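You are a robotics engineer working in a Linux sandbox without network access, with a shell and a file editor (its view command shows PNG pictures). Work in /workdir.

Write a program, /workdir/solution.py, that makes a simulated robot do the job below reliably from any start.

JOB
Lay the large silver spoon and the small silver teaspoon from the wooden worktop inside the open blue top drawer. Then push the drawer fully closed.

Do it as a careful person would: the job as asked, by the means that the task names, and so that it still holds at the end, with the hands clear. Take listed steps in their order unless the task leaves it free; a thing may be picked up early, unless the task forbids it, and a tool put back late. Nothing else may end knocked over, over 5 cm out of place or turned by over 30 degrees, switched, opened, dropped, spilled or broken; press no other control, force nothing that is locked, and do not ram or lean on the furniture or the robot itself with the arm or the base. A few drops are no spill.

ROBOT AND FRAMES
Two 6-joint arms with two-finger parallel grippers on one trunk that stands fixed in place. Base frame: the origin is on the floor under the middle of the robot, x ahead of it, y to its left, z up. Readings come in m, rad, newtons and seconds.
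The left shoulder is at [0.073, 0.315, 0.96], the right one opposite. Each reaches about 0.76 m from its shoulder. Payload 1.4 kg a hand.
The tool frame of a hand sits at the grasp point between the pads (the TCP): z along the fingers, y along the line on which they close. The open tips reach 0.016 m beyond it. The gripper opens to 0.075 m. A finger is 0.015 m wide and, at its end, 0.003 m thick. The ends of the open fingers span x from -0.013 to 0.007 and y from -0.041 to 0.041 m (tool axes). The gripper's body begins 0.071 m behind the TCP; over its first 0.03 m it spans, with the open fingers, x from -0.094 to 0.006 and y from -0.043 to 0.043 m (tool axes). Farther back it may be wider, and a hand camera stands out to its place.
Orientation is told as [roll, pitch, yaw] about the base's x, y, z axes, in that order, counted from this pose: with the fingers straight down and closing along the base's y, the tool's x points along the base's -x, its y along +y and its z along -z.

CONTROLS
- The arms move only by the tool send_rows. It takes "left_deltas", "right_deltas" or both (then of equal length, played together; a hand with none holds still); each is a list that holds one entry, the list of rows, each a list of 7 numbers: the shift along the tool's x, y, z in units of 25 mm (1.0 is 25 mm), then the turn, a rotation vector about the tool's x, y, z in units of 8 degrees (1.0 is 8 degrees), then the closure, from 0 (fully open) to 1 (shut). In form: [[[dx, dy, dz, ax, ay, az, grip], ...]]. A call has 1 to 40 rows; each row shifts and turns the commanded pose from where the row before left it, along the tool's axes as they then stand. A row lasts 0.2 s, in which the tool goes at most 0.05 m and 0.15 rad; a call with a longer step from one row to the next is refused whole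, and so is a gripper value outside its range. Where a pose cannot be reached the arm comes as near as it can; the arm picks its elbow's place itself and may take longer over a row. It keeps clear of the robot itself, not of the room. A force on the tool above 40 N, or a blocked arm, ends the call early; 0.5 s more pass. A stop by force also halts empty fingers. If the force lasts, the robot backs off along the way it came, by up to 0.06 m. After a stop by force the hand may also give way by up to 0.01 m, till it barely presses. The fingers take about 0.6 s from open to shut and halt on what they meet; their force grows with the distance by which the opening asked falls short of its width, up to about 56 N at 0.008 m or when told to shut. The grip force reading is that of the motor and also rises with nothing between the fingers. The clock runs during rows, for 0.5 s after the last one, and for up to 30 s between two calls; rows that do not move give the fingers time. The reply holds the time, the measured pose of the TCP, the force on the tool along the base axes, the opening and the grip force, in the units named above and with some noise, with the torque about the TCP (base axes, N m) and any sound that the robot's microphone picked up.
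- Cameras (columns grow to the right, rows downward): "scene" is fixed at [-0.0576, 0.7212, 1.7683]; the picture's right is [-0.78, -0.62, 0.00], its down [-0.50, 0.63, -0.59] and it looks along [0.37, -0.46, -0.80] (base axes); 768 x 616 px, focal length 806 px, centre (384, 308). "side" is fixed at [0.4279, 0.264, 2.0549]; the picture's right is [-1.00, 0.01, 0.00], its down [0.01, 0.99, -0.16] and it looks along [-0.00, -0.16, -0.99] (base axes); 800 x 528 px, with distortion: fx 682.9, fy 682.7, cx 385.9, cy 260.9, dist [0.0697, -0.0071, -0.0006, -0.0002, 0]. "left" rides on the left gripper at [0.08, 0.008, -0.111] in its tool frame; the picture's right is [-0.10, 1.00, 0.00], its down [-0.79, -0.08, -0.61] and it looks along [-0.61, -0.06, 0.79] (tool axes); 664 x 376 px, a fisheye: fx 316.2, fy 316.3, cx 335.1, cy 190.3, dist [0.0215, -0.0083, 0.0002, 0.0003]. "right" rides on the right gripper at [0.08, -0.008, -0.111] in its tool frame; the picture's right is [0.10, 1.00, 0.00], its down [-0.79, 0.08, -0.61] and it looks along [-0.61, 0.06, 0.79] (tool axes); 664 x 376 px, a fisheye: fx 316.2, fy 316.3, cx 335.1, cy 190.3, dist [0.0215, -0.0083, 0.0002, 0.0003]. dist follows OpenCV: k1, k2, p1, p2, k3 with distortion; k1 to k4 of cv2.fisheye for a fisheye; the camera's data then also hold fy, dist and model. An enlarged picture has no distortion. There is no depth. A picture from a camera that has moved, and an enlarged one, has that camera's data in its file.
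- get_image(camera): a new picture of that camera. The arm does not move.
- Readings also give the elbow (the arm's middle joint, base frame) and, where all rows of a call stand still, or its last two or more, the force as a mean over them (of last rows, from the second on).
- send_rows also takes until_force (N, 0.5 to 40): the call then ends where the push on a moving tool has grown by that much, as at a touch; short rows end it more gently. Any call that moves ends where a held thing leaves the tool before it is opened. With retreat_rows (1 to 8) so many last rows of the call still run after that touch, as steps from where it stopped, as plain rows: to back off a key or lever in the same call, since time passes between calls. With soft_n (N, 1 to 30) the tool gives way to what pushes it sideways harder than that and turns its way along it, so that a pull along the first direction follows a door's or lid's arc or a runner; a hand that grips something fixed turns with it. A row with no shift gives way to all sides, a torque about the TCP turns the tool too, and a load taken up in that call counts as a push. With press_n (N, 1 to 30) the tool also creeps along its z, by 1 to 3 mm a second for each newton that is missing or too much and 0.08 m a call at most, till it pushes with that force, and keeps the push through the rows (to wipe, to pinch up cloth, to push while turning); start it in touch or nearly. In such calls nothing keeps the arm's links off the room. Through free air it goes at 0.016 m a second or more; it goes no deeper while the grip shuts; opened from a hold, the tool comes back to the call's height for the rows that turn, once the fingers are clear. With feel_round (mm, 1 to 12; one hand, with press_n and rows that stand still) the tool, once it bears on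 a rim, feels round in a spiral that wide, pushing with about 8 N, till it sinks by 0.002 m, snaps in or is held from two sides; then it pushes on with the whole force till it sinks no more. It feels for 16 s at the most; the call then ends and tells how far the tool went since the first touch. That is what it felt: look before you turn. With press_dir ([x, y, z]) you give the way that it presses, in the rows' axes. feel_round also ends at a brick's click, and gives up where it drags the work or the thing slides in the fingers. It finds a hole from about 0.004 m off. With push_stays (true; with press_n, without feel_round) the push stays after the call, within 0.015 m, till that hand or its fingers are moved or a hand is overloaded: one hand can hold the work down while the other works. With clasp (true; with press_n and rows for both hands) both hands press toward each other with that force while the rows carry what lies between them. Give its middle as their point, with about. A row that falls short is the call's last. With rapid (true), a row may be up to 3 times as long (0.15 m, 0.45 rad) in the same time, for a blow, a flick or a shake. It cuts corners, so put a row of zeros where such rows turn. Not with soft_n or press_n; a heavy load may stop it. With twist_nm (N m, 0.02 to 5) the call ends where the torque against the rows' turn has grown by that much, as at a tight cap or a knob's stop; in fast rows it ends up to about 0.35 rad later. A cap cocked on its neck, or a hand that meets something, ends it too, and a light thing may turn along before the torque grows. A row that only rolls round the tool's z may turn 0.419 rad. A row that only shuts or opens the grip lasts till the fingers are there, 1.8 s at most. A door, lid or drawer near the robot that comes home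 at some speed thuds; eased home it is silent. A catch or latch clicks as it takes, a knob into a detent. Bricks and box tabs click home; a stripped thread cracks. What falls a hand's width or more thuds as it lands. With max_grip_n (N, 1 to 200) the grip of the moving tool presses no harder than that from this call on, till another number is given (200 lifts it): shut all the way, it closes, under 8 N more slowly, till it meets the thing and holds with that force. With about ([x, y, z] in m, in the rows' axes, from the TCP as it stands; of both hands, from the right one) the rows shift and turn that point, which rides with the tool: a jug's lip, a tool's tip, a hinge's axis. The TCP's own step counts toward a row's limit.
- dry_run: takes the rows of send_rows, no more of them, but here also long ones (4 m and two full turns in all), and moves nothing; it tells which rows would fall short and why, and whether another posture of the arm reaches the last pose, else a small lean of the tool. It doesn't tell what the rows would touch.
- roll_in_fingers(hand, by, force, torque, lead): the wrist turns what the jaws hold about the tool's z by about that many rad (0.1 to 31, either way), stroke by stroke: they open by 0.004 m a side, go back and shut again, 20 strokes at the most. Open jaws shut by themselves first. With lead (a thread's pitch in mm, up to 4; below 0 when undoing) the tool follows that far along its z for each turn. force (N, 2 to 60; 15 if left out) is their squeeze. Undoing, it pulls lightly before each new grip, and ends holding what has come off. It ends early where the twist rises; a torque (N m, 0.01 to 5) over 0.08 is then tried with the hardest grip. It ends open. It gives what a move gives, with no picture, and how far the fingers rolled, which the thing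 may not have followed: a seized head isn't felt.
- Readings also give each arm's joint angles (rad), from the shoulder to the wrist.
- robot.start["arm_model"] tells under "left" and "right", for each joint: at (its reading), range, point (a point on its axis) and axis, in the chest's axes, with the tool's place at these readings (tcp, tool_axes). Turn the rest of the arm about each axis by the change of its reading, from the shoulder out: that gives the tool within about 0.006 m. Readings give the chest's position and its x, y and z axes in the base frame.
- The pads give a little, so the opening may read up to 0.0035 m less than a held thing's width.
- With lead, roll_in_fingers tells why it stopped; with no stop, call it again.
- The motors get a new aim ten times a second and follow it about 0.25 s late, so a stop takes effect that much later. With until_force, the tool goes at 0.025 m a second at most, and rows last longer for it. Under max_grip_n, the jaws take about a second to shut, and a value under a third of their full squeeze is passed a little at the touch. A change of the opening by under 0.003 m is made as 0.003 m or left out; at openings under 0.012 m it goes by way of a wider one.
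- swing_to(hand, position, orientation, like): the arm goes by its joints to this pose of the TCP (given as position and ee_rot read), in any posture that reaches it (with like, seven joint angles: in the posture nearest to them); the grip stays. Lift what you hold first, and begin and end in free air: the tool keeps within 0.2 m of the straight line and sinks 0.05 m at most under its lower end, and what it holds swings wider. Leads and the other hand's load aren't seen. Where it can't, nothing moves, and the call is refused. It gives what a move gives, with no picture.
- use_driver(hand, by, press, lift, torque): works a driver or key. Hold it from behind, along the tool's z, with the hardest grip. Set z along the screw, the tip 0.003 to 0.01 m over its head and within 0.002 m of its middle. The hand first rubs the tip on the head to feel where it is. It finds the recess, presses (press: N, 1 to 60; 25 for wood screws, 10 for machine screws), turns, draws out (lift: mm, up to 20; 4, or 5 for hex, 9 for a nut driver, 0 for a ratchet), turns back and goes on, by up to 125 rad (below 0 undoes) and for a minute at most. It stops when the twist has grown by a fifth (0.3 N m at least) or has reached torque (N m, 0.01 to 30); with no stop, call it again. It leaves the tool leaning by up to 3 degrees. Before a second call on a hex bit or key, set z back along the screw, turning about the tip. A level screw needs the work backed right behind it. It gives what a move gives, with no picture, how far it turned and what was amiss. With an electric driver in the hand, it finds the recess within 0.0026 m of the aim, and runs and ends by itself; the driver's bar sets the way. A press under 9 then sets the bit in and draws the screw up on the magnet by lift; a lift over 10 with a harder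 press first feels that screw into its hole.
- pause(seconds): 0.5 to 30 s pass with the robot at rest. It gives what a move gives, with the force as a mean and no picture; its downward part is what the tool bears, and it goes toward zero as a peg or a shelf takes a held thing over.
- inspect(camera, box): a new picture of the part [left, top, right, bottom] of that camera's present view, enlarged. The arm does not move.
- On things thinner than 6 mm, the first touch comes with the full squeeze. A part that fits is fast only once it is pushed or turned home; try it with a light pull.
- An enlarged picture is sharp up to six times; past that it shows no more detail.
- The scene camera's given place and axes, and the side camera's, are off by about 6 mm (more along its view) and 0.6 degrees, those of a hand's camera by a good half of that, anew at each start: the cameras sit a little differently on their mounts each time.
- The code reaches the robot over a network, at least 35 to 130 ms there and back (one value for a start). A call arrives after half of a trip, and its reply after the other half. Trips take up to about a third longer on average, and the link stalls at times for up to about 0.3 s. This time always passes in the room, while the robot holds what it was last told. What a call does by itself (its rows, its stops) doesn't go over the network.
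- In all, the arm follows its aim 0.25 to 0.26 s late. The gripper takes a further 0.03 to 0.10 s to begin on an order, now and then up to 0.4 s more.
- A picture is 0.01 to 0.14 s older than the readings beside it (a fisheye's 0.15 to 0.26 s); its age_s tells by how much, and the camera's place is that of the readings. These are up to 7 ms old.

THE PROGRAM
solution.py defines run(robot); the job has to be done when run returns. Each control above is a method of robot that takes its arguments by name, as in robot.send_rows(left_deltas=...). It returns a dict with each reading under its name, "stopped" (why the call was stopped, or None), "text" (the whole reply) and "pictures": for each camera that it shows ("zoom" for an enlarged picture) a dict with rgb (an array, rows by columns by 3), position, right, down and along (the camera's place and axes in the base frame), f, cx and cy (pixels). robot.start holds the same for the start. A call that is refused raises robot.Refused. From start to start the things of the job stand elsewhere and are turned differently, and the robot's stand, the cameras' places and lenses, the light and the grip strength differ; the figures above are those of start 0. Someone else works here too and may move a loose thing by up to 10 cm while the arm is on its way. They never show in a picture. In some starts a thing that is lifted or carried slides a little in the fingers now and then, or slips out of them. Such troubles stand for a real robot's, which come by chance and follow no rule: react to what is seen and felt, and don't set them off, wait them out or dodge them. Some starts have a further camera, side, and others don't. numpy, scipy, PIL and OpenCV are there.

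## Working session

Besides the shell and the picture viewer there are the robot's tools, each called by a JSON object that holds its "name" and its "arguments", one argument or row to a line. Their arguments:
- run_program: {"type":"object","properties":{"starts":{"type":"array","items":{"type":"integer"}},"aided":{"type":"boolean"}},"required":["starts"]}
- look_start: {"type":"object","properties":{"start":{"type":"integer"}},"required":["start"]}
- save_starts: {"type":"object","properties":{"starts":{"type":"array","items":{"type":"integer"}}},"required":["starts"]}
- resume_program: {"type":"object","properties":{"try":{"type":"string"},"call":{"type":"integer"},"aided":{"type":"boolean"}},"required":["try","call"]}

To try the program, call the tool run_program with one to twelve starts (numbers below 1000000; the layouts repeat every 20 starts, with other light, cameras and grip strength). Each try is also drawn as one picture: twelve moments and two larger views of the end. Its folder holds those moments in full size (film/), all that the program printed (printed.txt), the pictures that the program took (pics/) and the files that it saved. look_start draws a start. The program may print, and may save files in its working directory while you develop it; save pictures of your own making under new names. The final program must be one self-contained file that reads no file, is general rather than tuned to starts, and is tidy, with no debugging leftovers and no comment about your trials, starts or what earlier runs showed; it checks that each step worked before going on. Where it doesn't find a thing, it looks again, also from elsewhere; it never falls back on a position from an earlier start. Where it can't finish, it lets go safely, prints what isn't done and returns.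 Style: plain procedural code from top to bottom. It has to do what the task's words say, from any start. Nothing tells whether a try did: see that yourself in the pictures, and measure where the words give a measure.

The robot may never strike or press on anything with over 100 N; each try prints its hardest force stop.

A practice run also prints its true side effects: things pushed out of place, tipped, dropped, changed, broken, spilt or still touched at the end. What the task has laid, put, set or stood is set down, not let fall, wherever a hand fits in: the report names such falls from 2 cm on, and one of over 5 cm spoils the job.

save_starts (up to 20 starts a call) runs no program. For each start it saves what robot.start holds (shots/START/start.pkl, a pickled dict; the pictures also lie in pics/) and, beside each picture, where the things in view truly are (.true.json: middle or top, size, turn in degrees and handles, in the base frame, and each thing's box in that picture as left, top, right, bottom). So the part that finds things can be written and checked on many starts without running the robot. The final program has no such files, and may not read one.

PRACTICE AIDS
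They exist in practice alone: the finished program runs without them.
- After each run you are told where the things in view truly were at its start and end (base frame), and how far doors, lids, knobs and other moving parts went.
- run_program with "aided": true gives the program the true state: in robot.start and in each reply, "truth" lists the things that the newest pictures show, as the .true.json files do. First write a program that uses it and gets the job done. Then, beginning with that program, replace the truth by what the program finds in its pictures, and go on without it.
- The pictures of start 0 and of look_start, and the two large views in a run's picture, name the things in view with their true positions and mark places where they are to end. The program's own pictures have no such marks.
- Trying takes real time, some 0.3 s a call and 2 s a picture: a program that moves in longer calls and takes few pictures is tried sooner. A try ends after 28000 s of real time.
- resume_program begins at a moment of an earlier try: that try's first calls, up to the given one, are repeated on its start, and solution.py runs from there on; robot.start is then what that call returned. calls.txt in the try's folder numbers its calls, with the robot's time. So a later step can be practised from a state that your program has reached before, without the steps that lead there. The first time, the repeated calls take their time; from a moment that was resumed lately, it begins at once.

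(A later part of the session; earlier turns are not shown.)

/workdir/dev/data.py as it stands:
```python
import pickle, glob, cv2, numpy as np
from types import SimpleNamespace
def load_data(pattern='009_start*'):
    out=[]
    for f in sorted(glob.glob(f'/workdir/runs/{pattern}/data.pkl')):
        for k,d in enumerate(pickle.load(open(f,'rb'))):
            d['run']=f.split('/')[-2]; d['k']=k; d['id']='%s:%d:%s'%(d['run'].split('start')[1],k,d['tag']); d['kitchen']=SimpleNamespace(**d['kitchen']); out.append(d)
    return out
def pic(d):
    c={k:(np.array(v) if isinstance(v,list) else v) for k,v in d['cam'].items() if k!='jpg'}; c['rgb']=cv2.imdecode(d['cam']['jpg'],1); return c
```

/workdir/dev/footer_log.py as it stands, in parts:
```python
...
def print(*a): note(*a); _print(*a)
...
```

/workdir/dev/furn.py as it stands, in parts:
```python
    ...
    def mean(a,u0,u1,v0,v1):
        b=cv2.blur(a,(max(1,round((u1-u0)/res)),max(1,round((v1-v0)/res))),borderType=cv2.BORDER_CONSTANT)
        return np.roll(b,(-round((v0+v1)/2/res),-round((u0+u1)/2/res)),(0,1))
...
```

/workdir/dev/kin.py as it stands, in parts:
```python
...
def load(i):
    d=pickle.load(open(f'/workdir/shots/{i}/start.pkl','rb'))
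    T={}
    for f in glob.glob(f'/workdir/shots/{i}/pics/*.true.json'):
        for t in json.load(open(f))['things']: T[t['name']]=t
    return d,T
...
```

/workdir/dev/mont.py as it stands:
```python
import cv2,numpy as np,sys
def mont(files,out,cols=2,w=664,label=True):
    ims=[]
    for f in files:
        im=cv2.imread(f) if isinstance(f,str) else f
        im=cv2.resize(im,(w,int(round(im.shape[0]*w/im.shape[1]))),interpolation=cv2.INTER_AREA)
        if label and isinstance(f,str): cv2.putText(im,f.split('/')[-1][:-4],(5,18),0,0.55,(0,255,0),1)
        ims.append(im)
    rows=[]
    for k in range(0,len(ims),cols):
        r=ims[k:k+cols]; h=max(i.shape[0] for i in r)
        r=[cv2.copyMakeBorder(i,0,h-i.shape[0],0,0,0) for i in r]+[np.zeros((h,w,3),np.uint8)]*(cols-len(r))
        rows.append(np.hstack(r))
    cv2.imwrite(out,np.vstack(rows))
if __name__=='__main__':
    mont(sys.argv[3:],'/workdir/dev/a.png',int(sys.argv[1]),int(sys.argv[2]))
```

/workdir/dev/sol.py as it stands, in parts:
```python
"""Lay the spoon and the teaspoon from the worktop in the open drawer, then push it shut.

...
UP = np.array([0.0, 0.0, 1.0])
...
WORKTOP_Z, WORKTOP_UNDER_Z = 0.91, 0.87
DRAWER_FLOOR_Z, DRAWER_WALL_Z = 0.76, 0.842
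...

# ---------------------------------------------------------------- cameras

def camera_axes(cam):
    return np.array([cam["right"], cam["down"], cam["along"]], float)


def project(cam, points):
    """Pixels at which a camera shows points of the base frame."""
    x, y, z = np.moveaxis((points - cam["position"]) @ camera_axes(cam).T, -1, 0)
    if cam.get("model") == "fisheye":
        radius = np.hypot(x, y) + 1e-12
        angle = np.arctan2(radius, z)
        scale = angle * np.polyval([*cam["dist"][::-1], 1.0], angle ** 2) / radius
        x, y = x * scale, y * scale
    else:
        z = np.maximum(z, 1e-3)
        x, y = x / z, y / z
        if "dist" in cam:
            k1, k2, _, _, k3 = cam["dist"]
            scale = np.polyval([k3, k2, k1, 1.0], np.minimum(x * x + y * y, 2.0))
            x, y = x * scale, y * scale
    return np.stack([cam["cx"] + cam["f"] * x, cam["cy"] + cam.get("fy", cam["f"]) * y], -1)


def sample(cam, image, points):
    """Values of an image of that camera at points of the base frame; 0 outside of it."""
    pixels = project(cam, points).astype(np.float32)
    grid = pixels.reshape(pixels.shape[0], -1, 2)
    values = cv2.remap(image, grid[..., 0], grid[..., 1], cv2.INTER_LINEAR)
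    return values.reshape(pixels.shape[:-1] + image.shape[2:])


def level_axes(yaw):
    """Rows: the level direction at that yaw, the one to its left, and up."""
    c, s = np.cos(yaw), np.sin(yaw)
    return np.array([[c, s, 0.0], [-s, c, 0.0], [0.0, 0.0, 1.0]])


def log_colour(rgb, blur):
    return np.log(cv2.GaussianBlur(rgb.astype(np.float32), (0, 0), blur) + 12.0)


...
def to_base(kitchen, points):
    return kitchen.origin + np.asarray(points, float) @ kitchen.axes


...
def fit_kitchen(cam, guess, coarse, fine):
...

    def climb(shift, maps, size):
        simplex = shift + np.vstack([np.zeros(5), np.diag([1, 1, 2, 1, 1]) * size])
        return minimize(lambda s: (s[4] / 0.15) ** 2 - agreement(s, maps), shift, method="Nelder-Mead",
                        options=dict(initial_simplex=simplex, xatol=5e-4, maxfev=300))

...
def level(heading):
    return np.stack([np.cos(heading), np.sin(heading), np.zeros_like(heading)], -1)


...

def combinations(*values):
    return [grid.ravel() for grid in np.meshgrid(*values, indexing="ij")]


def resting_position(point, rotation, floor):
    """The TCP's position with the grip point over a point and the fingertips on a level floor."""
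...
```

View /workdir/dev/a.png

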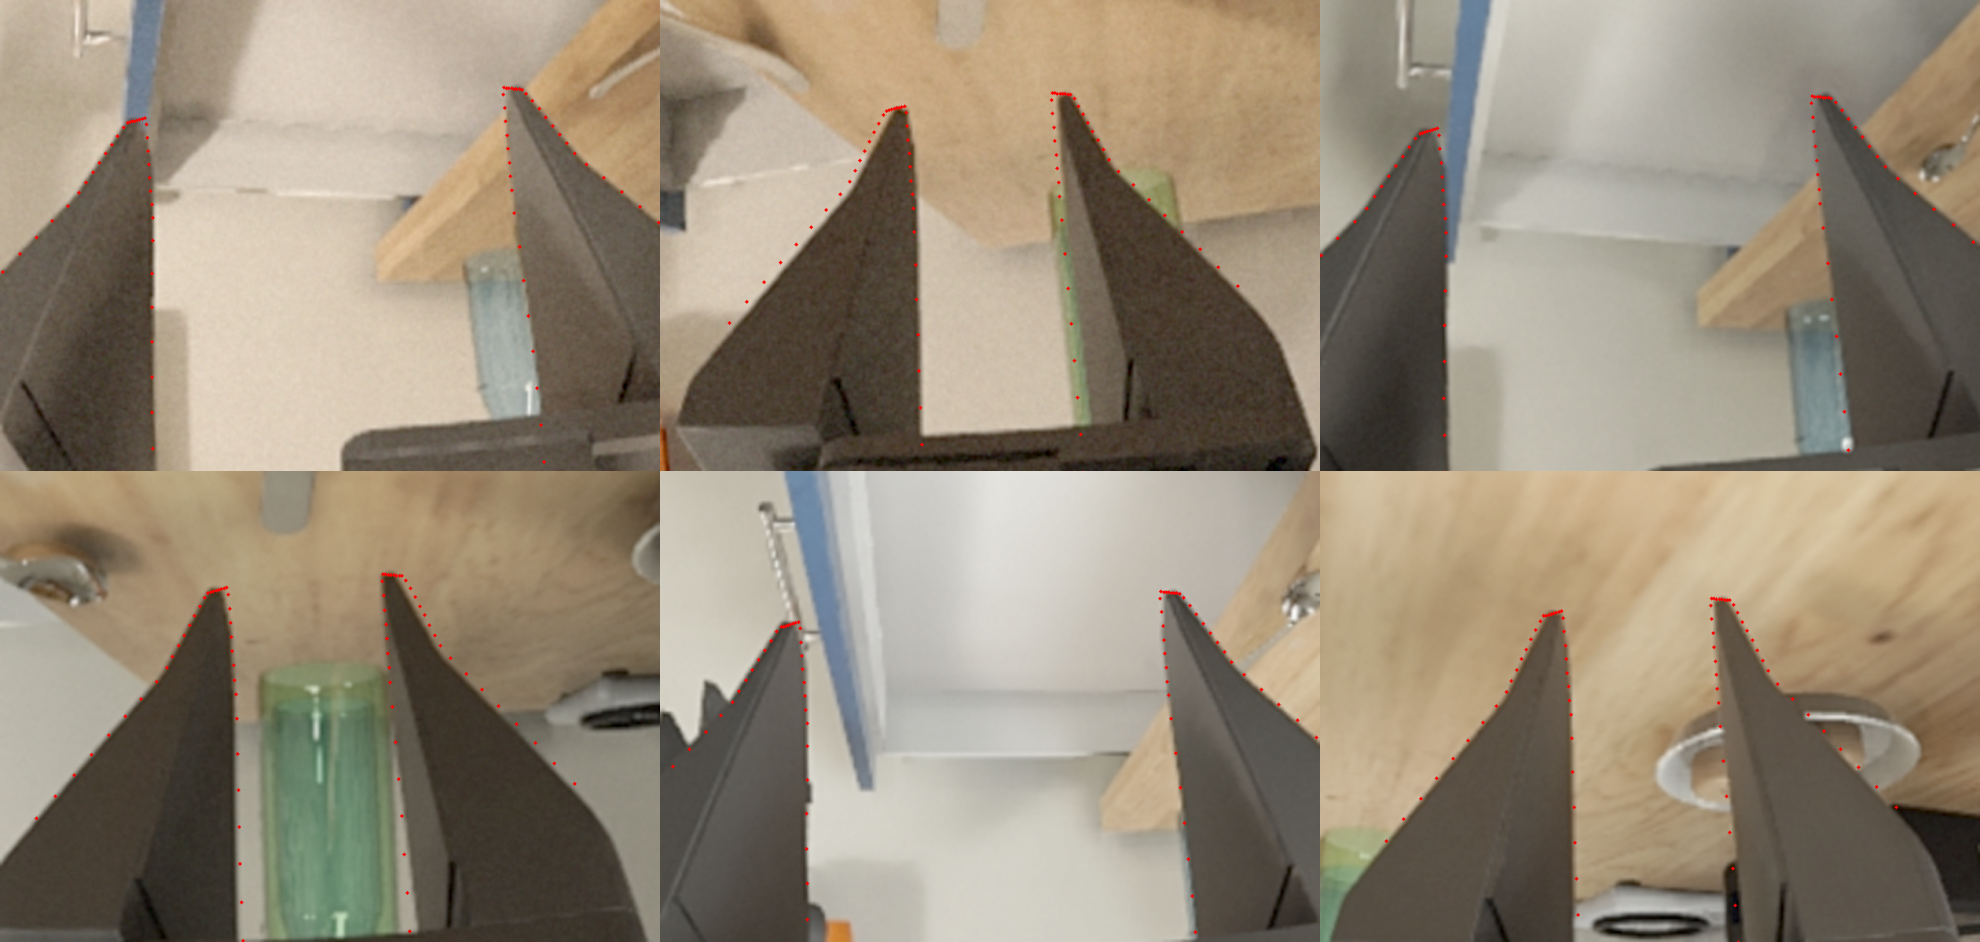

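```bash
cd /workdir/dev; cat > parts/35_handcam.py <<'E'


# ---------------------------------------------------------------- the hand's camera

# A finger's outline as the hand's camera sees it, in tool axes, y counted from its pad.
FINGER_OUTLINE = np.array([[-0.0423, 0.0, -0.045], [-0.0118, 0.0, 0.0032], [0.006, 0.0003, 0.017],
                           [0.006, 0.0038, 0.0163], [0.006, 0.0085, -0.0101], [0.006, 0.0233, -0.045]])


def finger_points(points, opening, side):
    return (np.asarray(points) + [0, opening / 2, 0]) * [1, side, 1]


def mount_error(cam, position, rotation, opening):
    """How far the camera sits from its given place, in tool axes, going by the dark fingers."""
    brightness = log_colour(cam["rgb"], 0.8).mean(2)
    corners = np.arange(len(FINGER_OUTLINE))
    outline = np.transpose([np.interp(np.linspace(0, corners[-1], 41), corners, axis) for axis in FINGER_OUTLINE.T])

    def contrast(error, gap):
        total = 0.0
        for side in (-1, 1):
            pixels = project(cam, position + (finger_points(outline, opening, side) - error) @ rotation.T)
            outward = side * np.gradient(pixels, axis=0)[:, ::-1] * [1, -1]
            outward *= gap / np.linalg.norm(outward, axis=1)[:, None]
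            outer, inner = cv2.remap(brightness, np.float32([pixels + outward, pixels - outward]), None, cv2.INTER_LINEAR)
            total += np.tanh((outer - inner) / 0.6).mean()
        return total

    steps = np.arange(-0.01, 0.0101, 0.002)
    error = max(np.transpose(combinations(steps, steps, [-0.005, 0, 0.005])), key=lambda error: contrast(error, 2.5))
    return climb(lambda error: contrast(error, 1.2), error, [0.002] * 3)[0]


def hand_mask(cam, position, rotation, opening):
    """1 where the picture shows the room, 0 where the hand or the lens's rim hides it."""
    height, width = cam["rgb"].shape[:2]
    columns, rows = np.meshgrid(np.arange(width) - cam["cx"], np.arange(height) - cam["cy"])
    mask = (np.hypot(columns, rows) < 1.1 * cam["f"]).astype(np.uint8)
    root = [[0.006, 0.028, -0.06], [0.006, 0.015, -0.074], [-0.09, 0.0, -0.074]]
    parts = [finger_points([*FINGER_OUTLINE, *root], opening, side) for side in (-1, 1)]
    parts.append([[x, y, z] for x in (0.006, -0.09) for y in (-0.046, 0.046) for z in (-0.064, -0.13)])
    for part in parts:
        corners = project(cam, position + np.array(part) @ rotation.T)
        cv2.fillConvexPoly(mask, cv2.convexHull(np.round(corners).astype(np.int32)), 0)
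    return cv2.erode(mask, np.ones((5, 5), np.uint8))


def sight_lines(cam, pixels):
    """Unit vectors along which the hand's camera sees pixels."""
    matrix = np.array([[cam["f"], 0, cam["cx"]], [0, cam["fy"], cam["cy"]], [0, 0, 1]])
    flat = cv2.fisheye.undistortPoints(np.float64(pixels).reshape(-1, 1, 2), matrix, np.float64(cam["dist"]))
    lines = np.insert(flat.reshape(-1, 2), 2, 1, axis=1) @ camera_axes(cam)
    return (lines / np.linalg.norm(lines, axis=1)[:, None]).reshape(np.shape(pixels)[:-1] + (3,))


def wrist_error(cam, kitchen):
    """The turn from the hand's read orientation to its true one: it makes the straight
    lines of the picture run along the kitchen's axes."""
    grey = (60 * log_colour(cam["rgb"], 0.5).mean(2) - 140).clip(0, 255).astype(np.uint8)
    found = cv2.createLineSegmentDetector(quant=1.0).detect(grey)[0]
    ends = np.zeros((0, 2, 2)) if found is None else found.reshape(-1, 2, 2)
    x, y = ends.mean(1).astype(int).T
    ends = ends[(np.linalg.norm(ends[:, 0] - ends[:, 1], axis=1) > 12) & (cam["mask"][y, x] > 0)]
    if len(ends) < 10:
        return np.eye(3)
    first, last = np.moveaxis(sight_lines(cam, ends), 1, 0)
    length = np.linalg.norm(first - last, axis=1)
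    normal, middle = np.cross(first, last) / length[:, None], (first + last) / 2

    def cost(turn, spread):
        axes = Rotation.from_rotvec(-turn).apply(kitchen.axes)
        miss = (normal @ axes.T) ** 2 / (1.05 - (middle @ axes.T) ** 2)
        width = spread ** 2 + (0.001 / length) ** 2
        return 0.05 * (turn @ turn) / 0.07 ** 2 - (length * np.exp(-miss.min(1) / (2 * width))).sum()

    turn = np.zeros(3)
    for spread in (0.06, 0.03, 0.012):
        turn = minimize(cost, turn, args=(spread,)).x
    return Rotation.from_rotvec(turn).as_matrix()


def true_view(cam, position, rotation, opening, mount, kitchen):
    """A hand's picture with its camera put right, a mask, and the tool's pose as it shows it."""
    cam = {**cam, "position": cam["position"] + rotation @ mount}
    cam["mask"] = hand_mask(cam, position, rotation, opening)
    turn = wrist_error(cam, kitchen)
    axes = {name: turn @ cam[name] for name in ("right", "down", "along")}
    return {**cam, **axes, "position": position + turn @ (cam["position"] - position),
            "tool": (position, turn @ rotation)}
E
python3 - <<'E'
import re
s=open('parts/10_cam.py').read()
if 'def climb' not in s:
    s=s.replace('''
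# ---------------------------------------------------------------- cameras
''','''
# ---------------------------------------------------------------- general helpers

def combinations(*values):
    return [grid.ravel() for grid in np.meshgrid(*values, indexing="ij")]


def climb(merit, start, steps):
    """The nearest peak of a function and its height."""
    simplex = start + np.vstack([np.zeros(len(steps)), np.diag(steps)])
    result = minimize(lambda values: -merit(values), start, method="Nelder-Mead",
                      options=dict(initial_simplex=simplex, xatol=2e-4, fatol=1e-3, maxfev=300))
    return result.x, -result.fun


# ---------------------------------------------------------------- cameras
''')
    open('parts/10_cam.py','w').write(s)
s=open('parts/50_plan.py').read()
s=s.replace('''def combinations(*values):
    return [grid.ravel() for grid in np.meshgrid(*values, indexing="ij")]


''','')
open('parts/50_plan.py','w').write(s)
E
cat > parts/40_spoon.py <<'E'


# ---------------------------------------------------------------- finding a spoon

SPOON_LENGTHS = {"spoon": 0.189, "teaspoon": 0.14}

# One side of a spoon, in shares of its length: along it towards the bowl, across it, and up.
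SPOON_SIDE = np.array([
    [-0.500, 0.000, 0.014], [-0.492, 0.019, 0.014], [-0.470, 0.031, 0.012], [-0.423, 0.031, 0.009],
    [-0.317, 0.029, 0.016], [-0.212, 0.025, 0.033], [-0.106, 0.021, 0.054], [0.000, 0.016, 0.073],
    [0.079, 0.013, 0.086], [0.132, 0.014, 0.089], [0.169, 0.019, 0.084], [0.185, 0.037, 0.079],
    [0.212, 0.066, 0.072], [0.254, 0.090, 0.067], [0.302, 0.102, 0.067], [0.340, 0.103, 0.067],
    [0.386, 0.095, 0.067], [0.439, 0.073, 0.067], [0.476, 0.045, 0.067], [0.500, 0.000, 0.067]])


def make_spoon(name, centre, yaw, score=0.0):
    """A spoon lying on a floor under centre, its bowl pointing along yaw."""
    return SimpleNamespace(name=name, length=SPOON_LENGTHS[name], centre=np.array(centre), yaw=yaw, score=score)


def spoon_point(spoon, along):
    return spoon.centre + np.multiply.outer(along, spoon.length * level(spoon.yaw))


def spoon_outline(length):
    """Points evenly spaced round a spoon, in its own axes, and the outward direction at each."""
    ring = length * np.vstack([SPOON_SIDE, SPOON_SIDE[-2::-1] * [1, -1, 1]])
    way = np.concatenate([[0], np.cumsum(np.linalg.norm(np.diff(ring, axis=0), axis=1))])
    marks = np.linspace(0, way[-1], 120, endpoint=False)
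    points = np.transpose([np.interp(marks, way, axis) for axis in ring.T])
    outward = np.cross(UP, np.roll(points, -1, 0) - np.roll(points, 1, 0))
    return points, outward / np.linalg.norm(outward, axis=1)[:, None]


def shades(cam):
    """Brightness and two hues, scaled so that a step of 1 is more than wood grain makes,
    and a fourth value: 1 where the room is seen."""
    weights = np.array([[1 / 3, 1 / 3, 1 / 3], [1, 0, -1], [-0.5, 1, -0.5]]) / [[0.35], [0.18], [0.1]]
    values = log_colour(cam["rgb"], 0.8) @ weights.T
    return np.dstack([values, cam.get("mask", np.ones(values.shape[:2]))]).astype(np.float32)


def unlike(first, second):
    step = first - second
    square = step[..., 0] ** 2 + step[..., 1] ** 2 + step[..., 2] ** 2
    return square / (1 + square)


def edge_evidence(inner, near, far):
    """How much three shades look like a thing's inside and two of the even ground beside it."""
    seen = inner[..., 3] * near[..., 3] > 0.98
    return seen * (unlike(inner, near) - 0.7 * unlike(near, far) * (far[..., 3] > 0.98))


def guess_spoons(cam, image, name, corner, axes, size, yaws):
    """Likeliest poses of a spoon whose middle lies in a level rectangle, among some yaws."""
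    length, cell = SPOON_LENGTHS[name], 0.002
    margin = int(0.55 * length / cell) + 4
    columns, rows = (np.array(size) / cell).astype(int) + 1
    x, y = np.meshgrid(np.arange(-margin, columns + margin), np.arange(-margin, rows + margin))
    grid = corner + cell * np.stack([x, y, 0 * x], -1) @ axes
    stations = length * SPOON_SIDE[[2, 3, 4, 5, 6, 7, 9, 12, 13, 15, 17, 18]]
    layers = [sample(cam, image, grid + height * UP) for height in stations[:, 2]]
    best, best_yaw = np.full((rows, columns), -np.inf), np.zeros((rows, columns))
    for yaw in yaws:
        turn = (level_axes(yaw) @ axes.T)[:2, :2] / cell
        total = 0.0
        for (along, half, _), layer in zip(stations, layers):
            sides = []
            for side in (-1, 1):
                spots = [[along, side * across] for across in (max(half - 0.006, 0), half + 0.004, half + 0.009)]
                sides.append(edge_evidence(*(layer[y:y + rows, x:x + columns]
                                             for x, y in margin + np.round(spots @ turn).astype(int))))
            total = total + np.minimum(*sides) + 0.25 * sum(sides)
        best_yaw[total > best], best = yaw, np.maximum(best, total)
    peaks = np.argwhere(best == cv2.dilate(best, np.ones((9, 9))))
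    peaks = sorted(peaks, key=lambda peak: -best[tuple(peak)])[:4]
    return [make_spoon(name, grid[margin + row, margin + column], best_yaw[row, column], best[row, column])
            for row, column in peaks]


def fit_spoon(cam, image, guess, leeway):
    """Lay a spoon's outline on the picture; its floor may be off the guess's by about leeway."""
    points, outward = spoon_outline(guess.length)
    sight = guess.centre - cam["position"]
    sight /= sight[2]

    def placed(change):
        return guess.centre + [*change[:2], 0] + change[3] * sight, guess.yaw + change[2]

    def evidence(change, gap):
        centre, yaw = placed(change)
        spots = points + np.multiply.outer([-gap, gap, gap + 0.004], outward)
        return edge_evidence(*sample(cam, image, centre + spots @ level_axes(yaw)))

    change = np.zeros(4)
    for gap in (0.003, 0.0015):
        change = climb(lambda change: evidence(change, gap).mean() - 0.01 * (change[3] / leeway) ** 2,
                       change, [gap, gap, 10 * gap, min(leeway, 0.005)])[0]
    spoon = make_spoon(guess.name, *placed(change))
    seen = sample(cam, image, spoon.centre + points @ level_axes(spoon.yaw))[:, 3] > 0.98
    found = evidence(change, 0.0015)
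    spoon.parts = [found[part].sum() / (seen[part].sum() + 6) for part in (points[:, 0] < 0.17 * guess.length, points[:, 0] >= 0.17 * guess.length)]
    spoon.score, spoon.seen = found.mean(), seen.mean()
    return spoon
E
cat parts/*.py > sol.py
cat > views.py <<'E'
from sol import *
from data import *
import os,pickle
def load_views(pattern='009_start*',cache='/workdir/dev/views.pkl'):
    D=load_data(pattern); C=pickle.load(open(cache,'rb')) if os.path.exists(cache) else {}; mounts={}
    for d in D:
        key=d['run']+d['id']
        if d['cam'].get('model')=='fisheye' and key not in C:
            c=pic(d); mounts.setdefault(d['run'],[]).append(mount_error(c,*d['pose'],d['opening']))
            v=true_view(c,*d['pose'],d['opening'],np.median(mounts[d['run']],0),d['kitchen']); v.pop('rgb'); v['mask']=cv2.imencode('.png',v['mask'])[1]; v['mount']=mounts[d['run']][-1]; C[key]=v
        d['view']=C.get(key)
    pickle.dump(C,open(cache,'wb')); return D
def view(d):
    c=pic(d)
    if d['view'] is None: return c
    return {**d['view'],'rgb':c['rgb'],'mask':cv2.imdecode(d['view']['mask'],0)}
def truth(d,n):
    t=d['truth'][n]; return make_spoon(n,[*t['centre'][:2],WORKTOP_Z if t['centre'][2]>0.85 else DRAWER_FLOOR_Z],np.radians(t['yaw']))
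def draw(im,c,s,col,k=1):
    for q in project(c,s.centre+spoon_outline(s.length)[0]@level_axes(s.yaw)):
        if np.abs(q).max()<5000: cv2.circle(im,tuple(np.int32(np.round((q+.5)*k-.5))),1,col,-1)
def wrapd(a): return (np.degrees(a)+180)%360-180
E
cat > t_det.py <<'E'
from views import *
from mont import mont
import sys,time
np.set_printoptions(precision=1,suppress=True,linewidth=220)
D=load_views(); ims=[]; tags=sys.argv[1].split(',')
for d in D:
    if d['tag'] not in tags: continue
    c=view(d); img=shades(c); K=d['kitchen']; t=time.time(); line=d['id']; im=c['rgb'][:,:,::-1].copy()
    for n in SPOON_LENGTHS:
        G=guess_spoons(c,img,n,to_base(K,[-0.5,-0.01,WORKTOP_Z]),K.axes,(0.66,0.27),np.radians(np.arange(0,360,4)))
        F=sorted((fit_spoon(c,img,g,0.008) for g in G),key=lambda s:-s.score); T=truth(d,n)
        ok=[np.linalg.norm((f.centre-T.centre)[:2])<0.025 and abs(wrapd(f.yaw-T.yaw))<10 for f in F]
        f=F[0]; line+=' | %s %s e%s y%.1f s%.2f p%.2f,%.2f v%.2f next %.2f'%(n[:3],'ok ' if ok[0] else 'BAD%s'%[round(x.score,2) for x,o in zip(F,ok) if o],(f.centre-T.centre)*1000,wrapd(f.yaw-T.yaw),f.score,*f.parts,f.seen,max([x.score for x,o in zip(F,ok) if not o],default=0))
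        draw(im,c,f,(0,0,255) if n=='spoon' else (255,0,0))
    print(line,'%.1fs'%(time.time()-t)); ims.append(im)
mont(ims[:12],'a.png',3,664)
E
time python3 t_det.py S3,scenezoom
```

```text
100:2:scenezoom | spo ok  e[-15.8  -1.7  -0.4] y-0.4 s0.73 p0.71,0.59 v1.00 next 0.35 | tea BAD[] e[10.8 79.6  2.5] y-14.7 s0.37 p0.47,0.11 v1.00 next 0.37 2.5s
100:6:S3 | spo ok  e[-11.8  -4.3   6.6] y-0.7 s0.34 p0.22,0.48 v0.97 next 0.31 | tea ok  e[-6.  -1.3  3.1] y0.5 s0.57 p0.53,0.50 v1.00 next 0.24 2.0s
101:2:scenezoom | spo BAD[] e[-132.8  251.     1.9] y101.6 s0.35 p0.45,0.09 v1.00 next 0.35 | tea BAD[np.float32(0.36)] e[-145.8  323.1   -2.6] y-92.3 s0.38 p0.47,0.13 v1.00 next 0.38 3.2s
101:6:S3 | spo ok  e[-8.2 -2.2  8.7] y-0.8 s0.35 p0.25,0.42 v1.00 next 0.32 | tea BAD[] e[-122.8  345.9    1.4] y74.2 s0.41 p0.58,0.04 v0.98 next 0.41 2.9s
102:2:scenezoom | spo ok  e[-3.2  8.1  0.9] y0.4 s0.60 p0.59,0.47 v1.00 next 0.25 | tea ok  e[-1.8  7.6 -0.5] y0.5 s0.66 p0.63,0.55 v1.00 next 0.40 3.2s
102:6:S3 | spo ok  e[-3.3 -1.2  6.9] y-0.2 s0.55 p0.49,0.57 v0.95 next 0.35 | tea ok  e[-1.7 -0.5  4.9] y0.0 s0.56 p0.53,0.46 v1.00 next 0.39 2.9s
103:2:scenezoom | spo ok  e[ -9.6 -14.1   4.5] y-0.1 s0.48 p0.47,0.40 v1.00 next 0.27 | tea ok  e[ -7.1 -16.2   4.5] y0.0 s0.55 p0.51,0.48 v1.00 next 0.19 2.1s
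103:6:S3 | spo ok  e[-5.2 -2.1  9.3] y0.2 s0.40 p0.33,0.49 v0.94 next 0.21 | tea ok  e[-4.3 -0.3  9.1] y-0.0 s0.42 p0.41,0.31 v1.00 next 0.26 2.1s
104:2:scenezoom | spo ok  e[ 5.6 -1.9  2.2] y4.5 s0.36 p0.28,0.42 v1.00 next 0.33 | tea BAD[] e[ 33.7 -38.9   2.7] y-4.3 s0.27 p0.29,0.17 v1.00 next 0.27 2.6s
104:6:S3 | spo ok  e[-5.4 -1.4  2.6] y-0.6 s0.39 p0.30,0.45 v1.00 next 0.14 | tea ok  e[-6.7  0.2  3.1] y0.0 s0.55 p0.49,0.51 v1.00 next 0.26 2.9s
105:2:scenezoom | spo BAD[] e[13.2 22.2  3.2] y-0.1 s0.56 p0.58,0.40 v1.00 next 0.56 | tea BAD[] e[  6.3 115.6   3.5] y-7.1 s0.36 p0.42,0.15 v1.00 next 0.36 3.1s
105:6:S3 | spo ok  e[-5.8 -1.7  8.2] y-0.5 s0.49 p0.39,0.54 v1.00 next 0.36 | tea ok  e[-3.4 -1.   6.3] y0.4 s0.57 p0.55,0.46 v1.00 next 0.26 2.7s
106:2:scenezoom | spo ok  e[ 2.3  0.7 11.3] y0.6 s0.62 p0.60,0.51 v1.00 next 0.30 | tea ok  e[ 7.1 -2.4  6.9] y0.4 s0.54 p0.50,0.46 v1.00 next 0.27 2.3s
106:6:S3 | spo ok  e[-6.4  0.8  7. ] y0.3 s0.51 p0.39,0.58 v1.00 next 0.31 | tea ok  e[-2.3  2.6  2.8] y0.5 s0.52 p0.51,0.40 v1.00 next 0.30 2.3s
107:2:scenezoom | spo ok  e[-2.7 -4.9  9.9] y-0.0 s0.57 p0.52,0.50 v1.00 next 0.25 | tea ok  e[ 0.3 -5.5  6.9] y0.6 s0.64 p0.58,0.58 v1.00 next 0.39 2.8s
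107:6:S3 | spo ok  e[-9.4  0.6  9.5] y-0.4 s0.38 p0.29,0.44 v1.00 next 0.35 | tea ok  e[-5.   1.9  7.9] y0.3 s0.61 p0.50,0.64 v1.00 next 0.43 2.2s
108:2:scenezoom | spo ok  e[10.2 12.5  5. ] y0.5 s0.65 p0.64,0.50 v1.00 next 0.39 | tea ok  e[ 9.1 12.6  5.9] y1.7 s0.58 p0.55,0.48 v1.00 next 0.39 2.0s
108:6:S3 | spo ok  e[-6.7  1.   8.6] y-0.7 s0.53 p0.45,0.55 v1.00 next 0.28 | tea ok  e[-6.8 -0.3  8.3] y1.1 s0.40 p0.28,0.50 v1.00 next 0.34 2.1s
109:2:scenezoom | spo ok  e[ 0.2 15.3  4.7] y1.0 s0.63 p0.61,0.52 v1.00 next 0.41 | tea ok  e[ 2.6 12.5  1.2] y0.9 s0.66 p0.64,0.52 v1.00 next 0.37 1.8s
109:6:S3 | spo ok  e[-8.9  0.5  5.1] y0.4 s0.41 p0.41,0.31 v1.00 next 0.27 | tea BAD[np.float32(0.29)] e[-112.8  -22.6    8.8] y15.8 s0.33 p0.42,0.10 v1.00 next 0.33 1.9s
real	1m12.769s
user	0m53.787s
sys	0m1.193s
```

```bash
cd /workdir/dev; cat > t_crop.py <<'E'
from views import *
from mont import mont
import sys
D={d['id']:d for d in load_views()}; ims=[]
for a in sys.argv[1:]:
    i,n=a.split('/'); d=D[i]; c=view(d); img=shades(c); T=truth(d,n)
    G=guess_spoons(c,img,n,T.centre-[.03,.03,0],np.eye(3),(0.06,0.06),T.yaw+np.radians(np.arange(-8,9,4)))
    f=max((fit_spoon(c,img,g,0.008) for g in G),key=lambda s:s.score)
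    q=project(c,f.centre+spoon_outline(f.length)[0]@level_axes(f.yaw)); lo=np.maximum(q.min(0)-15,0).astype(int); s=int((q.max(0)-lo).max()+15); k=480/s
    im=cv2.resize(c['rgb'][:,:,::-1],None,fx=k,fy=k,interpolation=cv2.INTER_CUBIC); draw(im,c,f,(0,0,255),k)
    x,y=(lo*k).astype(int); im=cv2.copyMakeBorder(im,0,500,0,500,0)[y:y+480,x:x+480].copy(); cv2.putText(im,a+' %.2f'%f.score,(5,18),0,0.6,(0,255,0),2); ims.append(im)
mont(ims,'a.png',4,480)
E
python3 t_crop.py 100:2:scenezoom/teaspoon 100:6:S3/spoon 101:2:scenezoom/spoon 101:2:scenezoom/teaspoon 101:6:S3/spoon 101:6:S3/teaspoon 104:2:scenezoom/spoon 104:2:scenezoom/teaspoon 105:2:scenezoom/teaspoon 107:6:S3/spoon 109:6:S3/teaspoon 109:6:S3/spoon
```

```text
(no output)
```

View /workdir/dev/a.png

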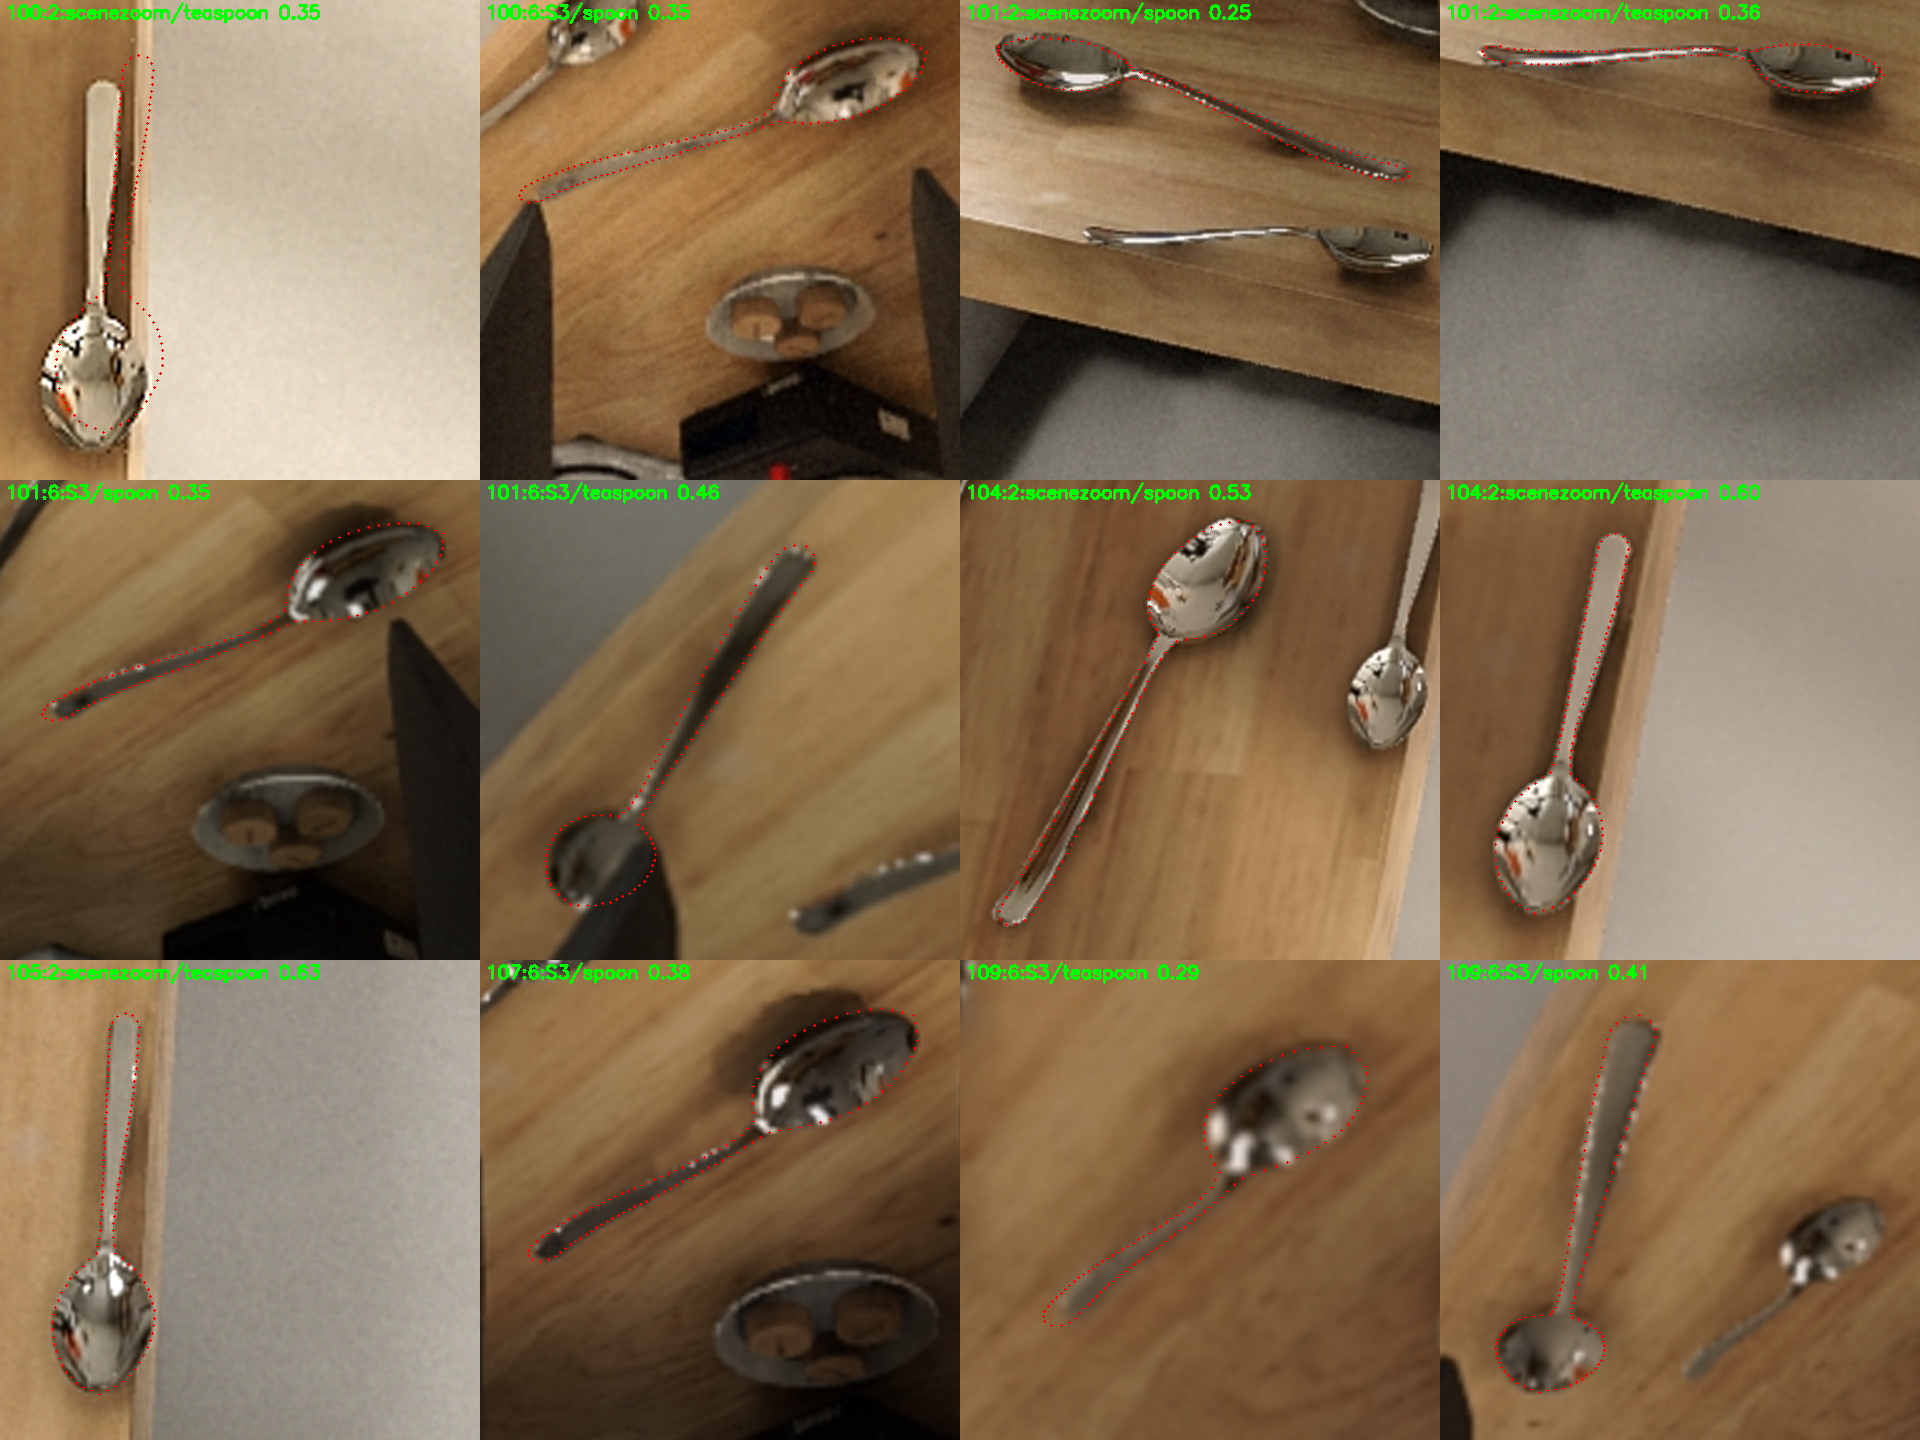

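```bash
cd /workdir/dev; python3 - <<'E'
s=open('parts/40_spoon.py').read()
a=s.index('def guess_spoons'); 
s=s[:a]+'''def both_parts(handle, bowl):
    """One score from the evidence for a handle and for a bowl: high only if both are."""
    return np.sqrt((np.maximum(handle, 0) + 0.01) * (np.maximum(bowl, 0) + 0.01))


def guess_spoons(cam, image, name, corner, axes, size, yaws):
    """Likeliest poses of a spoon whose middle lies in a level rectangle, among some yaws."""
    length, cell = SPOON_LENGTHS[name], 0.002
    margin = int(0.55 * length / cell) + 4
    columns, rows = (np.array(size) / cell).astype(int) + 1
    x, y = np.meshgrid(np.arange(-margin, columns + margin), np.arange(-margin, rows + margin))
    grid = corner + cell * np.stack([x, y, 0 * x], -1) @ axes
    stations = length * SPOON_SIDE[[2, 3, 4, 5, 6, 7, 9, 12, 13, 15, 17, 18]]
    layers = [sample(cam, image, grid + height * UP) for height in stations[:, 2]]
    best, best_yaw = np.full((rows, columns), -np.inf), np.zeros((rows, columns))
    for yaw in yaws:
        turn = (level_axes(yaw) @ axes.T)[:2, :2] / cell
        found = []
        for (along, half, _), layer in zip(stations, layers):
            sides = []
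            for side in (-1, 1):
                spots = [[along, side * across] for across in (max(half - 0.006, 0), half + 0.004, half + 0.009)]
                sides.append(edge_evidence(*(layer[y:y + rows, x:x + columns]
                                             for x, y in margin + np.round(spots @ turn).astype(int))))
            found.append(0.5 * np.minimum(*sides) + 0.25 * sum(sides))
        total = both_parts(np.mean(found[:7], 0) + 0.1, np.mean(found[7:], 0) + 0.1)
        best_yaw[total > best], best = yaw, np.maximum(best, total)
    peaks = np.argwhere(best == cv2.dilate(best, np.ones((9, 9))))
    peaks = sorted(peaks, key=lambda peak: -best[tuple(peak)])[:6]
    return [make_spoon(name, grid[margin + row, margin + column], best_yaw[row, column]) for row, column in peaks]


def fit_spoon(cam, image, guess, leeway):
    """Lay a spoon's outline on the picture; its floor may be off the guess's by about leeway."""
    points, outward = spoon_outline(guess.length)
    bowl = points[:, 0] > 0.17 * guess.length
    inward = np.abs(points[:, 1]) / np.maximum(np.abs(outward[:, 1]), 0.3) + 0.002 * np.abs(outward[:, 0])
    pixels = project(cam, guess.centre + [points, points + 0.001 * outward, points + 0.001 * np.cross(UP, outward)] @ level_axes(guess.yaw))
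    across, run = pixels[1:] - pixels[0]
    area = np.abs(across[:, 0] * run[:, 1] - across[:, 1] * run[:, 0])
    pixel_size = np.clip(0.001 * np.linalg.norm(run, axis=1) / area, 0.0005, 0.003)
    sight = guess.centre - cam["position"]
    sight /= sight[2]

    def placed(change):
        return guess.centre + [*change[:2], 0] + change[3] * sight, guess.yaw + change[2]

    def shades_at(change, gap):
        centre, yaw = placed(change)
        steps = np.array([-np.minimum(gap, inward), gap, gap + 0.002 + 2 * pixel_size])
        return sample(cam, image, centre + (points + steps[..., None] * outward) @ level_axes(yaw))

    change = np.zeros(4)
    for gap in (0.002 + 1.5 * pixel_size, 1.5 * pixel_size):
        change = climb(lambda change: edge_evidence(*shades_at(change, gap)).mean() - 0.01 * (change[3] / leeway) ** 2,
                       change, [0.002, 0.002, 0.02, min(leeway, 0.005)])[0]
    final = shades_at(change, 2.5 * pixel_size)
    found, seen = edge_evidence(*final), final[0, :, 3] * final[1, :, 3] > 0.98
    spoon = make_spoon(guess.name, *placed(change))
    spoon.parts = [found[part].sum() / (seen[part].sum() + 4) for part in (~bowl, bowl)]
    spoon.score, spoon.seen = float(both_parts(*spoon.parts)), seen.mean()
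    return spoon
'''
open('parts/40_spoon.py','w').write(s)
s=open('t_det.py').read()
s=s.replace("[-0.5,-0.01,WORKTOP_Z]),K.axes,(0.66,0.27)","[-0.5,-0.04,WORKTOP_Z]),K.axes,(0.66,0.3)").replace("<0.025 and","<0.032 and").replace("e%s y%.1f s","s").replace("(f.centre-T.centre)*1000,wrapd(f.yaw-T.yaw),","")
open('t_det.py','w').write(s)
E
cat parts/*.py > sol.py; time python3 t_det.py S3,scenezoom,S2
```

```text
100:2:scenezoom | spo ok  s0.69 p0.72,0.65 v1.00 next 0.38 | tea BAD[0.39] s0.40 p0.66,0.23 v1.00 next 0.40 3.0s
100:5:S2 | spo ok  s0.66 p0.58,0.72 v1.00 next 0.48 | tea ok  s0.65 p0.61,0.68 v1.00 next 0.44 3.4s
100:6:S3 | spo ok  s0.64 p0.63,0.63 v0.96 next 0.36 | tea ok  s0.66 p0.66,0.64 v1.00 next 0.46 2.7s
101:2:scenezoom | spo ok  s0.58 p0.56,0.57 v1.00 next 0.37 | tea ok  s0.61 p0.56,0.65 v1.00 next 0.46 3.0s
101:5:S2 | spo ok  s0.68 p0.64,0.70 v0.99 next 0.43 | tea ok  s0.73 p0.71,0.73 v0.95 next 0.42 2.5s
101:6:S3 | spo ok  s0.66 p0.68,0.63 v0.99 next 0.31 | tea BAD[] s0.50 p0.60,0.40 v1.00 next 0.50 2.7s
102:2:scenezoom | spo ok  s0.59 p0.65,0.51 v1.00 next 0.36 | tea ok  s0.64 p0.64,0.63 v1.00 next 0.42 2.7s
102:5:S2 | spo BAD[] s0.37 p0.52,0.25 v1.00 next 0.37 | tea ok  s0.68 p0.68,0.66 v1.00 next 0.38 2.6s
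102:6:S3 | spo ok  s0.70 p0.70,0.67 v0.93 next 0.39 | tea ok  s0.63 p0.66,0.59 v1.00 next 0.49 2.5s
103:2:scenezoom | spo ok  s0.56 p0.60,0.50 v1.00 next 0.38 | tea ok  s0.66 p0.62,0.67 v1.00 next 0.40 2.5s
103:5:S2 | spo ok  s0.68 p0.66,0.67 v1.00 next 0.38 | tea ok  s0.66 p0.66,0.63 v0.87 next 0.49 2.3s
103:6:S3 | spo ok  s0.70 p0.67,0.70 v0.94 next 0.45 | tea ok  s0.68 p0.66,0.68 v1.00 next 0.49 2.4s
104:2:scenezoom | spo ok  s0.48 p0.43,0.52 v1.00 next 0.41 | tea BAD[] s0.42 p0.51,0.33 v1.00 next 0.42 3.0s
104:5:S2 | spo ok  s0.71 p0.72,0.69 v1.00 next 0.49 | tea ok  s0.68 p0.66,0.69 v1.00 next 0.40 2.5s
104:6:S3 | spo ok  s0.70 p0.66,0.73 v1.00 next 0.38 | tea ok  s0.68 p0.69,0.66 v1.00 next 0.41 2.4s
105:2:scenezoom | spo ok  s0.60 p0.68,0.51 v1.00 next 0.37 | tea BAD[] s0.39 p0.58,0.25 v1.00 next 0.39 2.3s
105:5:S2 | spo BAD[] s0.45 p0.56,0.35 v0.88 next 0.45 | tea ok  s0.71 p0.71,0.69 v0.98 next 0.43 2.5s
105:6:S3 | spo ok  s0.68 p0.65,0.68 v1.00 next 0.37 | tea ok  s0.65 p0.67,0.60 v1.00 next 0.44 2.4s
106:2:scenezoom | spo ok  s0.67 p0.71,0.62 v1.00 next 0.36 | tea ok  s0.63 p0.57,0.67 v1.00 next 0.29 2.3s
106:5:S2 | spo ok  s0.67 p0.67,0.65 v0.80 next 0.38 | tea ok  s0.68 p0.63,0.71 v1.00 next 0.56 2.4s
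106:6:S3 | spo ok  s0.72 p0.73,0.70 v1.00 next 0.36 | tea ok  s0.69 p0.65,0.70 v1.00 next 0.49 2.6s
107:2:scenezoom | spo ok  s0.68 p0.74,0.61 v1.00 next 0.37 | tea ok  s0.70 p0.66,0.72 v1.00 next 0.45 2.3s
107:5:S2 | spo ok  s0.68 p0.63,0.72 v0.82 next 0.45 | tea ok  s0.71 p0.70,0.69 v1.00 next 0.45 2.4s
107:6:S3 | spo ok  s0.70 p0.73,0.65 v1.00 next 0.43 | tea ok  s0.75 p0.71,0.77 v1.00 next 0.48 2.5s
108:2:scenezoom | spo ok  s0.67 p0.70,0.61 v1.00 next 0.38 | tea ok  s0.61 p0.61,0.59 v1.00 next 0.41 2.5s
108:5:S2 | spo ok  s0.66 p0.71,0.59 v0.93 next 0.44 | tea ok  s0.62 p0.53,0.70 v0.82 next 0.43 2.3s
108:6:S3 | spo ok  s0.71 p0.73,0.68 v1.00 next 0.32 | tea ok  s0.57 p0.43,0.73 v1.00 next 0.45 2.8s
109:2:scenezoom | spo ok  s0.69 p0.69,0.67 v1.00 next 0.41 | tea ok  s0.71 p0.76,0.64 v1.00 next 0.47 4.2s
109:5:S2 | spo ok  s0.72 p0.70,0.72 v1.00 next 0.42 | tea ok  s0.67 p0.63,0.70 v1.00 next 0.47 3.3s
109:6:S3 | spo ok  s0.68 p0.66,0.68 v1.00 next 0.34 | tea ok  s0.68 p0.64,0.71 v1.00 next 0.46 3.0s
real	1m21.678s
user	1m9.813s
sys	0m0.778s
```

```bash
cd /workdir/dev; sed -i 's/key=lambda peak: -best\[tuple(peak)\])\[:6\]/key=lambda peak: -best[tuple(peak)])[:16]/' parts/40_spoon.py; cat parts/*.py > sol.py; cat > t_det.py <<'E'
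from views import *
from mont import mont
import sys,time
from multiprocessing import Pool
cv2.setNumThreads(1)
D=load_views(); tags=sys.argv[1].split(',')
def crop(c,f,label,w=320):
    q=project(c,f.centre+spoon_outline(f.length)[0]@level_axes(f.yaw)); H,W=c['rgb'].shape[:2]; q=np.clip(q,0,[W,H]); lo=np.maximum(q.min(0)-15,0).astype(int); s=int((q.max(0)-lo).max()+15); k=w/s
    im=cv2.resize(c['rgb'][:,:,::-1],None,fx=k,fy=k,interpolation=cv2.INTER_CUBIC); draw(im,c,f,(0,0,255),k)
    x,y=(lo*k).astype(int); im=cv2.copyMakeBorder(im,0,500,0,500,0)[y:y+w,x:x+w].copy(); cv2.putText(im,label,(3,14),0,0.45,(0,255,0),1); return im
def one(k):
    d=D[k]; c=view(d); img=shades(c); K=d['kitchen']; out=[]
    for n in SPOON_LENGTHS:
        G=guess_spoons(c,img,n,to_base(K,[-0.5,-0.04,WORKTOP_Z]),K.axes,(0.66,0.3),np.radians(np.arange(0,360,4)))
        F=[fit_spoon(c,img,g,0.008) for g in G]; T=truth(d,n)
        ok=[np.linalg.norm((f.centre-T.centre)[:2])<0.032 and abs(wrapd(f.yaw-T.yaw))<10 for f in F]
        good=[f for f,o in zip(F,ok) if o]; bad=max([f for f,o in zip(F,ok) if not o],key=lambda f:f.score)
        L=fit_spoon(c,img,T,0.008) if not good else max(good,key=lambda f:f.score)
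        out.append((d['id']+n[:3],ok.index(True) if good else -1,L.score,L.seen,bad.score,crop(c,bad,'F %s %.2f'%(d['id']+n[:3],bad.score)),crop(c,L,'T %s %.2f'%(d['id']+n[:3],L.score))))
    return out
if __name__=='__main__':
    R=[x for o in Pool(2).map(one,[k for k,d in enumerate(D) if d['tag'] in tags]) for x in o]
    print('ranks',np.bincount([r[1]+1 for r in R]),'missed',[(r[0],round(r[3],2)) for r in R if r[1]<0])
    G=sorted([r for r in R if r[1]>=0],key=lambda r:r[2]); B=sorted(R,key=lambda r:-r[4])
    print('true',np.percentile([r[2] for r in G],[0,5,25,50]).round(2),'false',np.percentile([r[4] for r in R],[50,75,95,100]).round(2))
    mont([r[5] for r in B[:12]]+[r[6] for r in G[:6]],'a.png',6,320)
E
time python3 t_det.py S3,scenezoom,S2,L0
```

```text
ranks [ 9 80  8  5  2  3  1  0  0  2] missed [('101:6:S3tea', np.float64(0.82)), ('101:8:L0tea', np.float64(1.0)), ('102:5:S2spo', np.float64(0.61)), ('102:15:L0spo', np.float64(0.39)), ('105:2:scenezoomtea', np.float64(1.0)), ('105:5:S2spo', np.float64(0.58)), ('105:12:L0spo', np.float64(0.62)), ('106:8:L0tea', np.float64(0.82)), ('108:11:L0tea', np.float64(0.0))]
true [0.35 0.47 0.61 0.66] false [0.43 0.49 0.55 0.63]
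real	1m44.979s
user	2m31.805s
sys	0m0.791s
```

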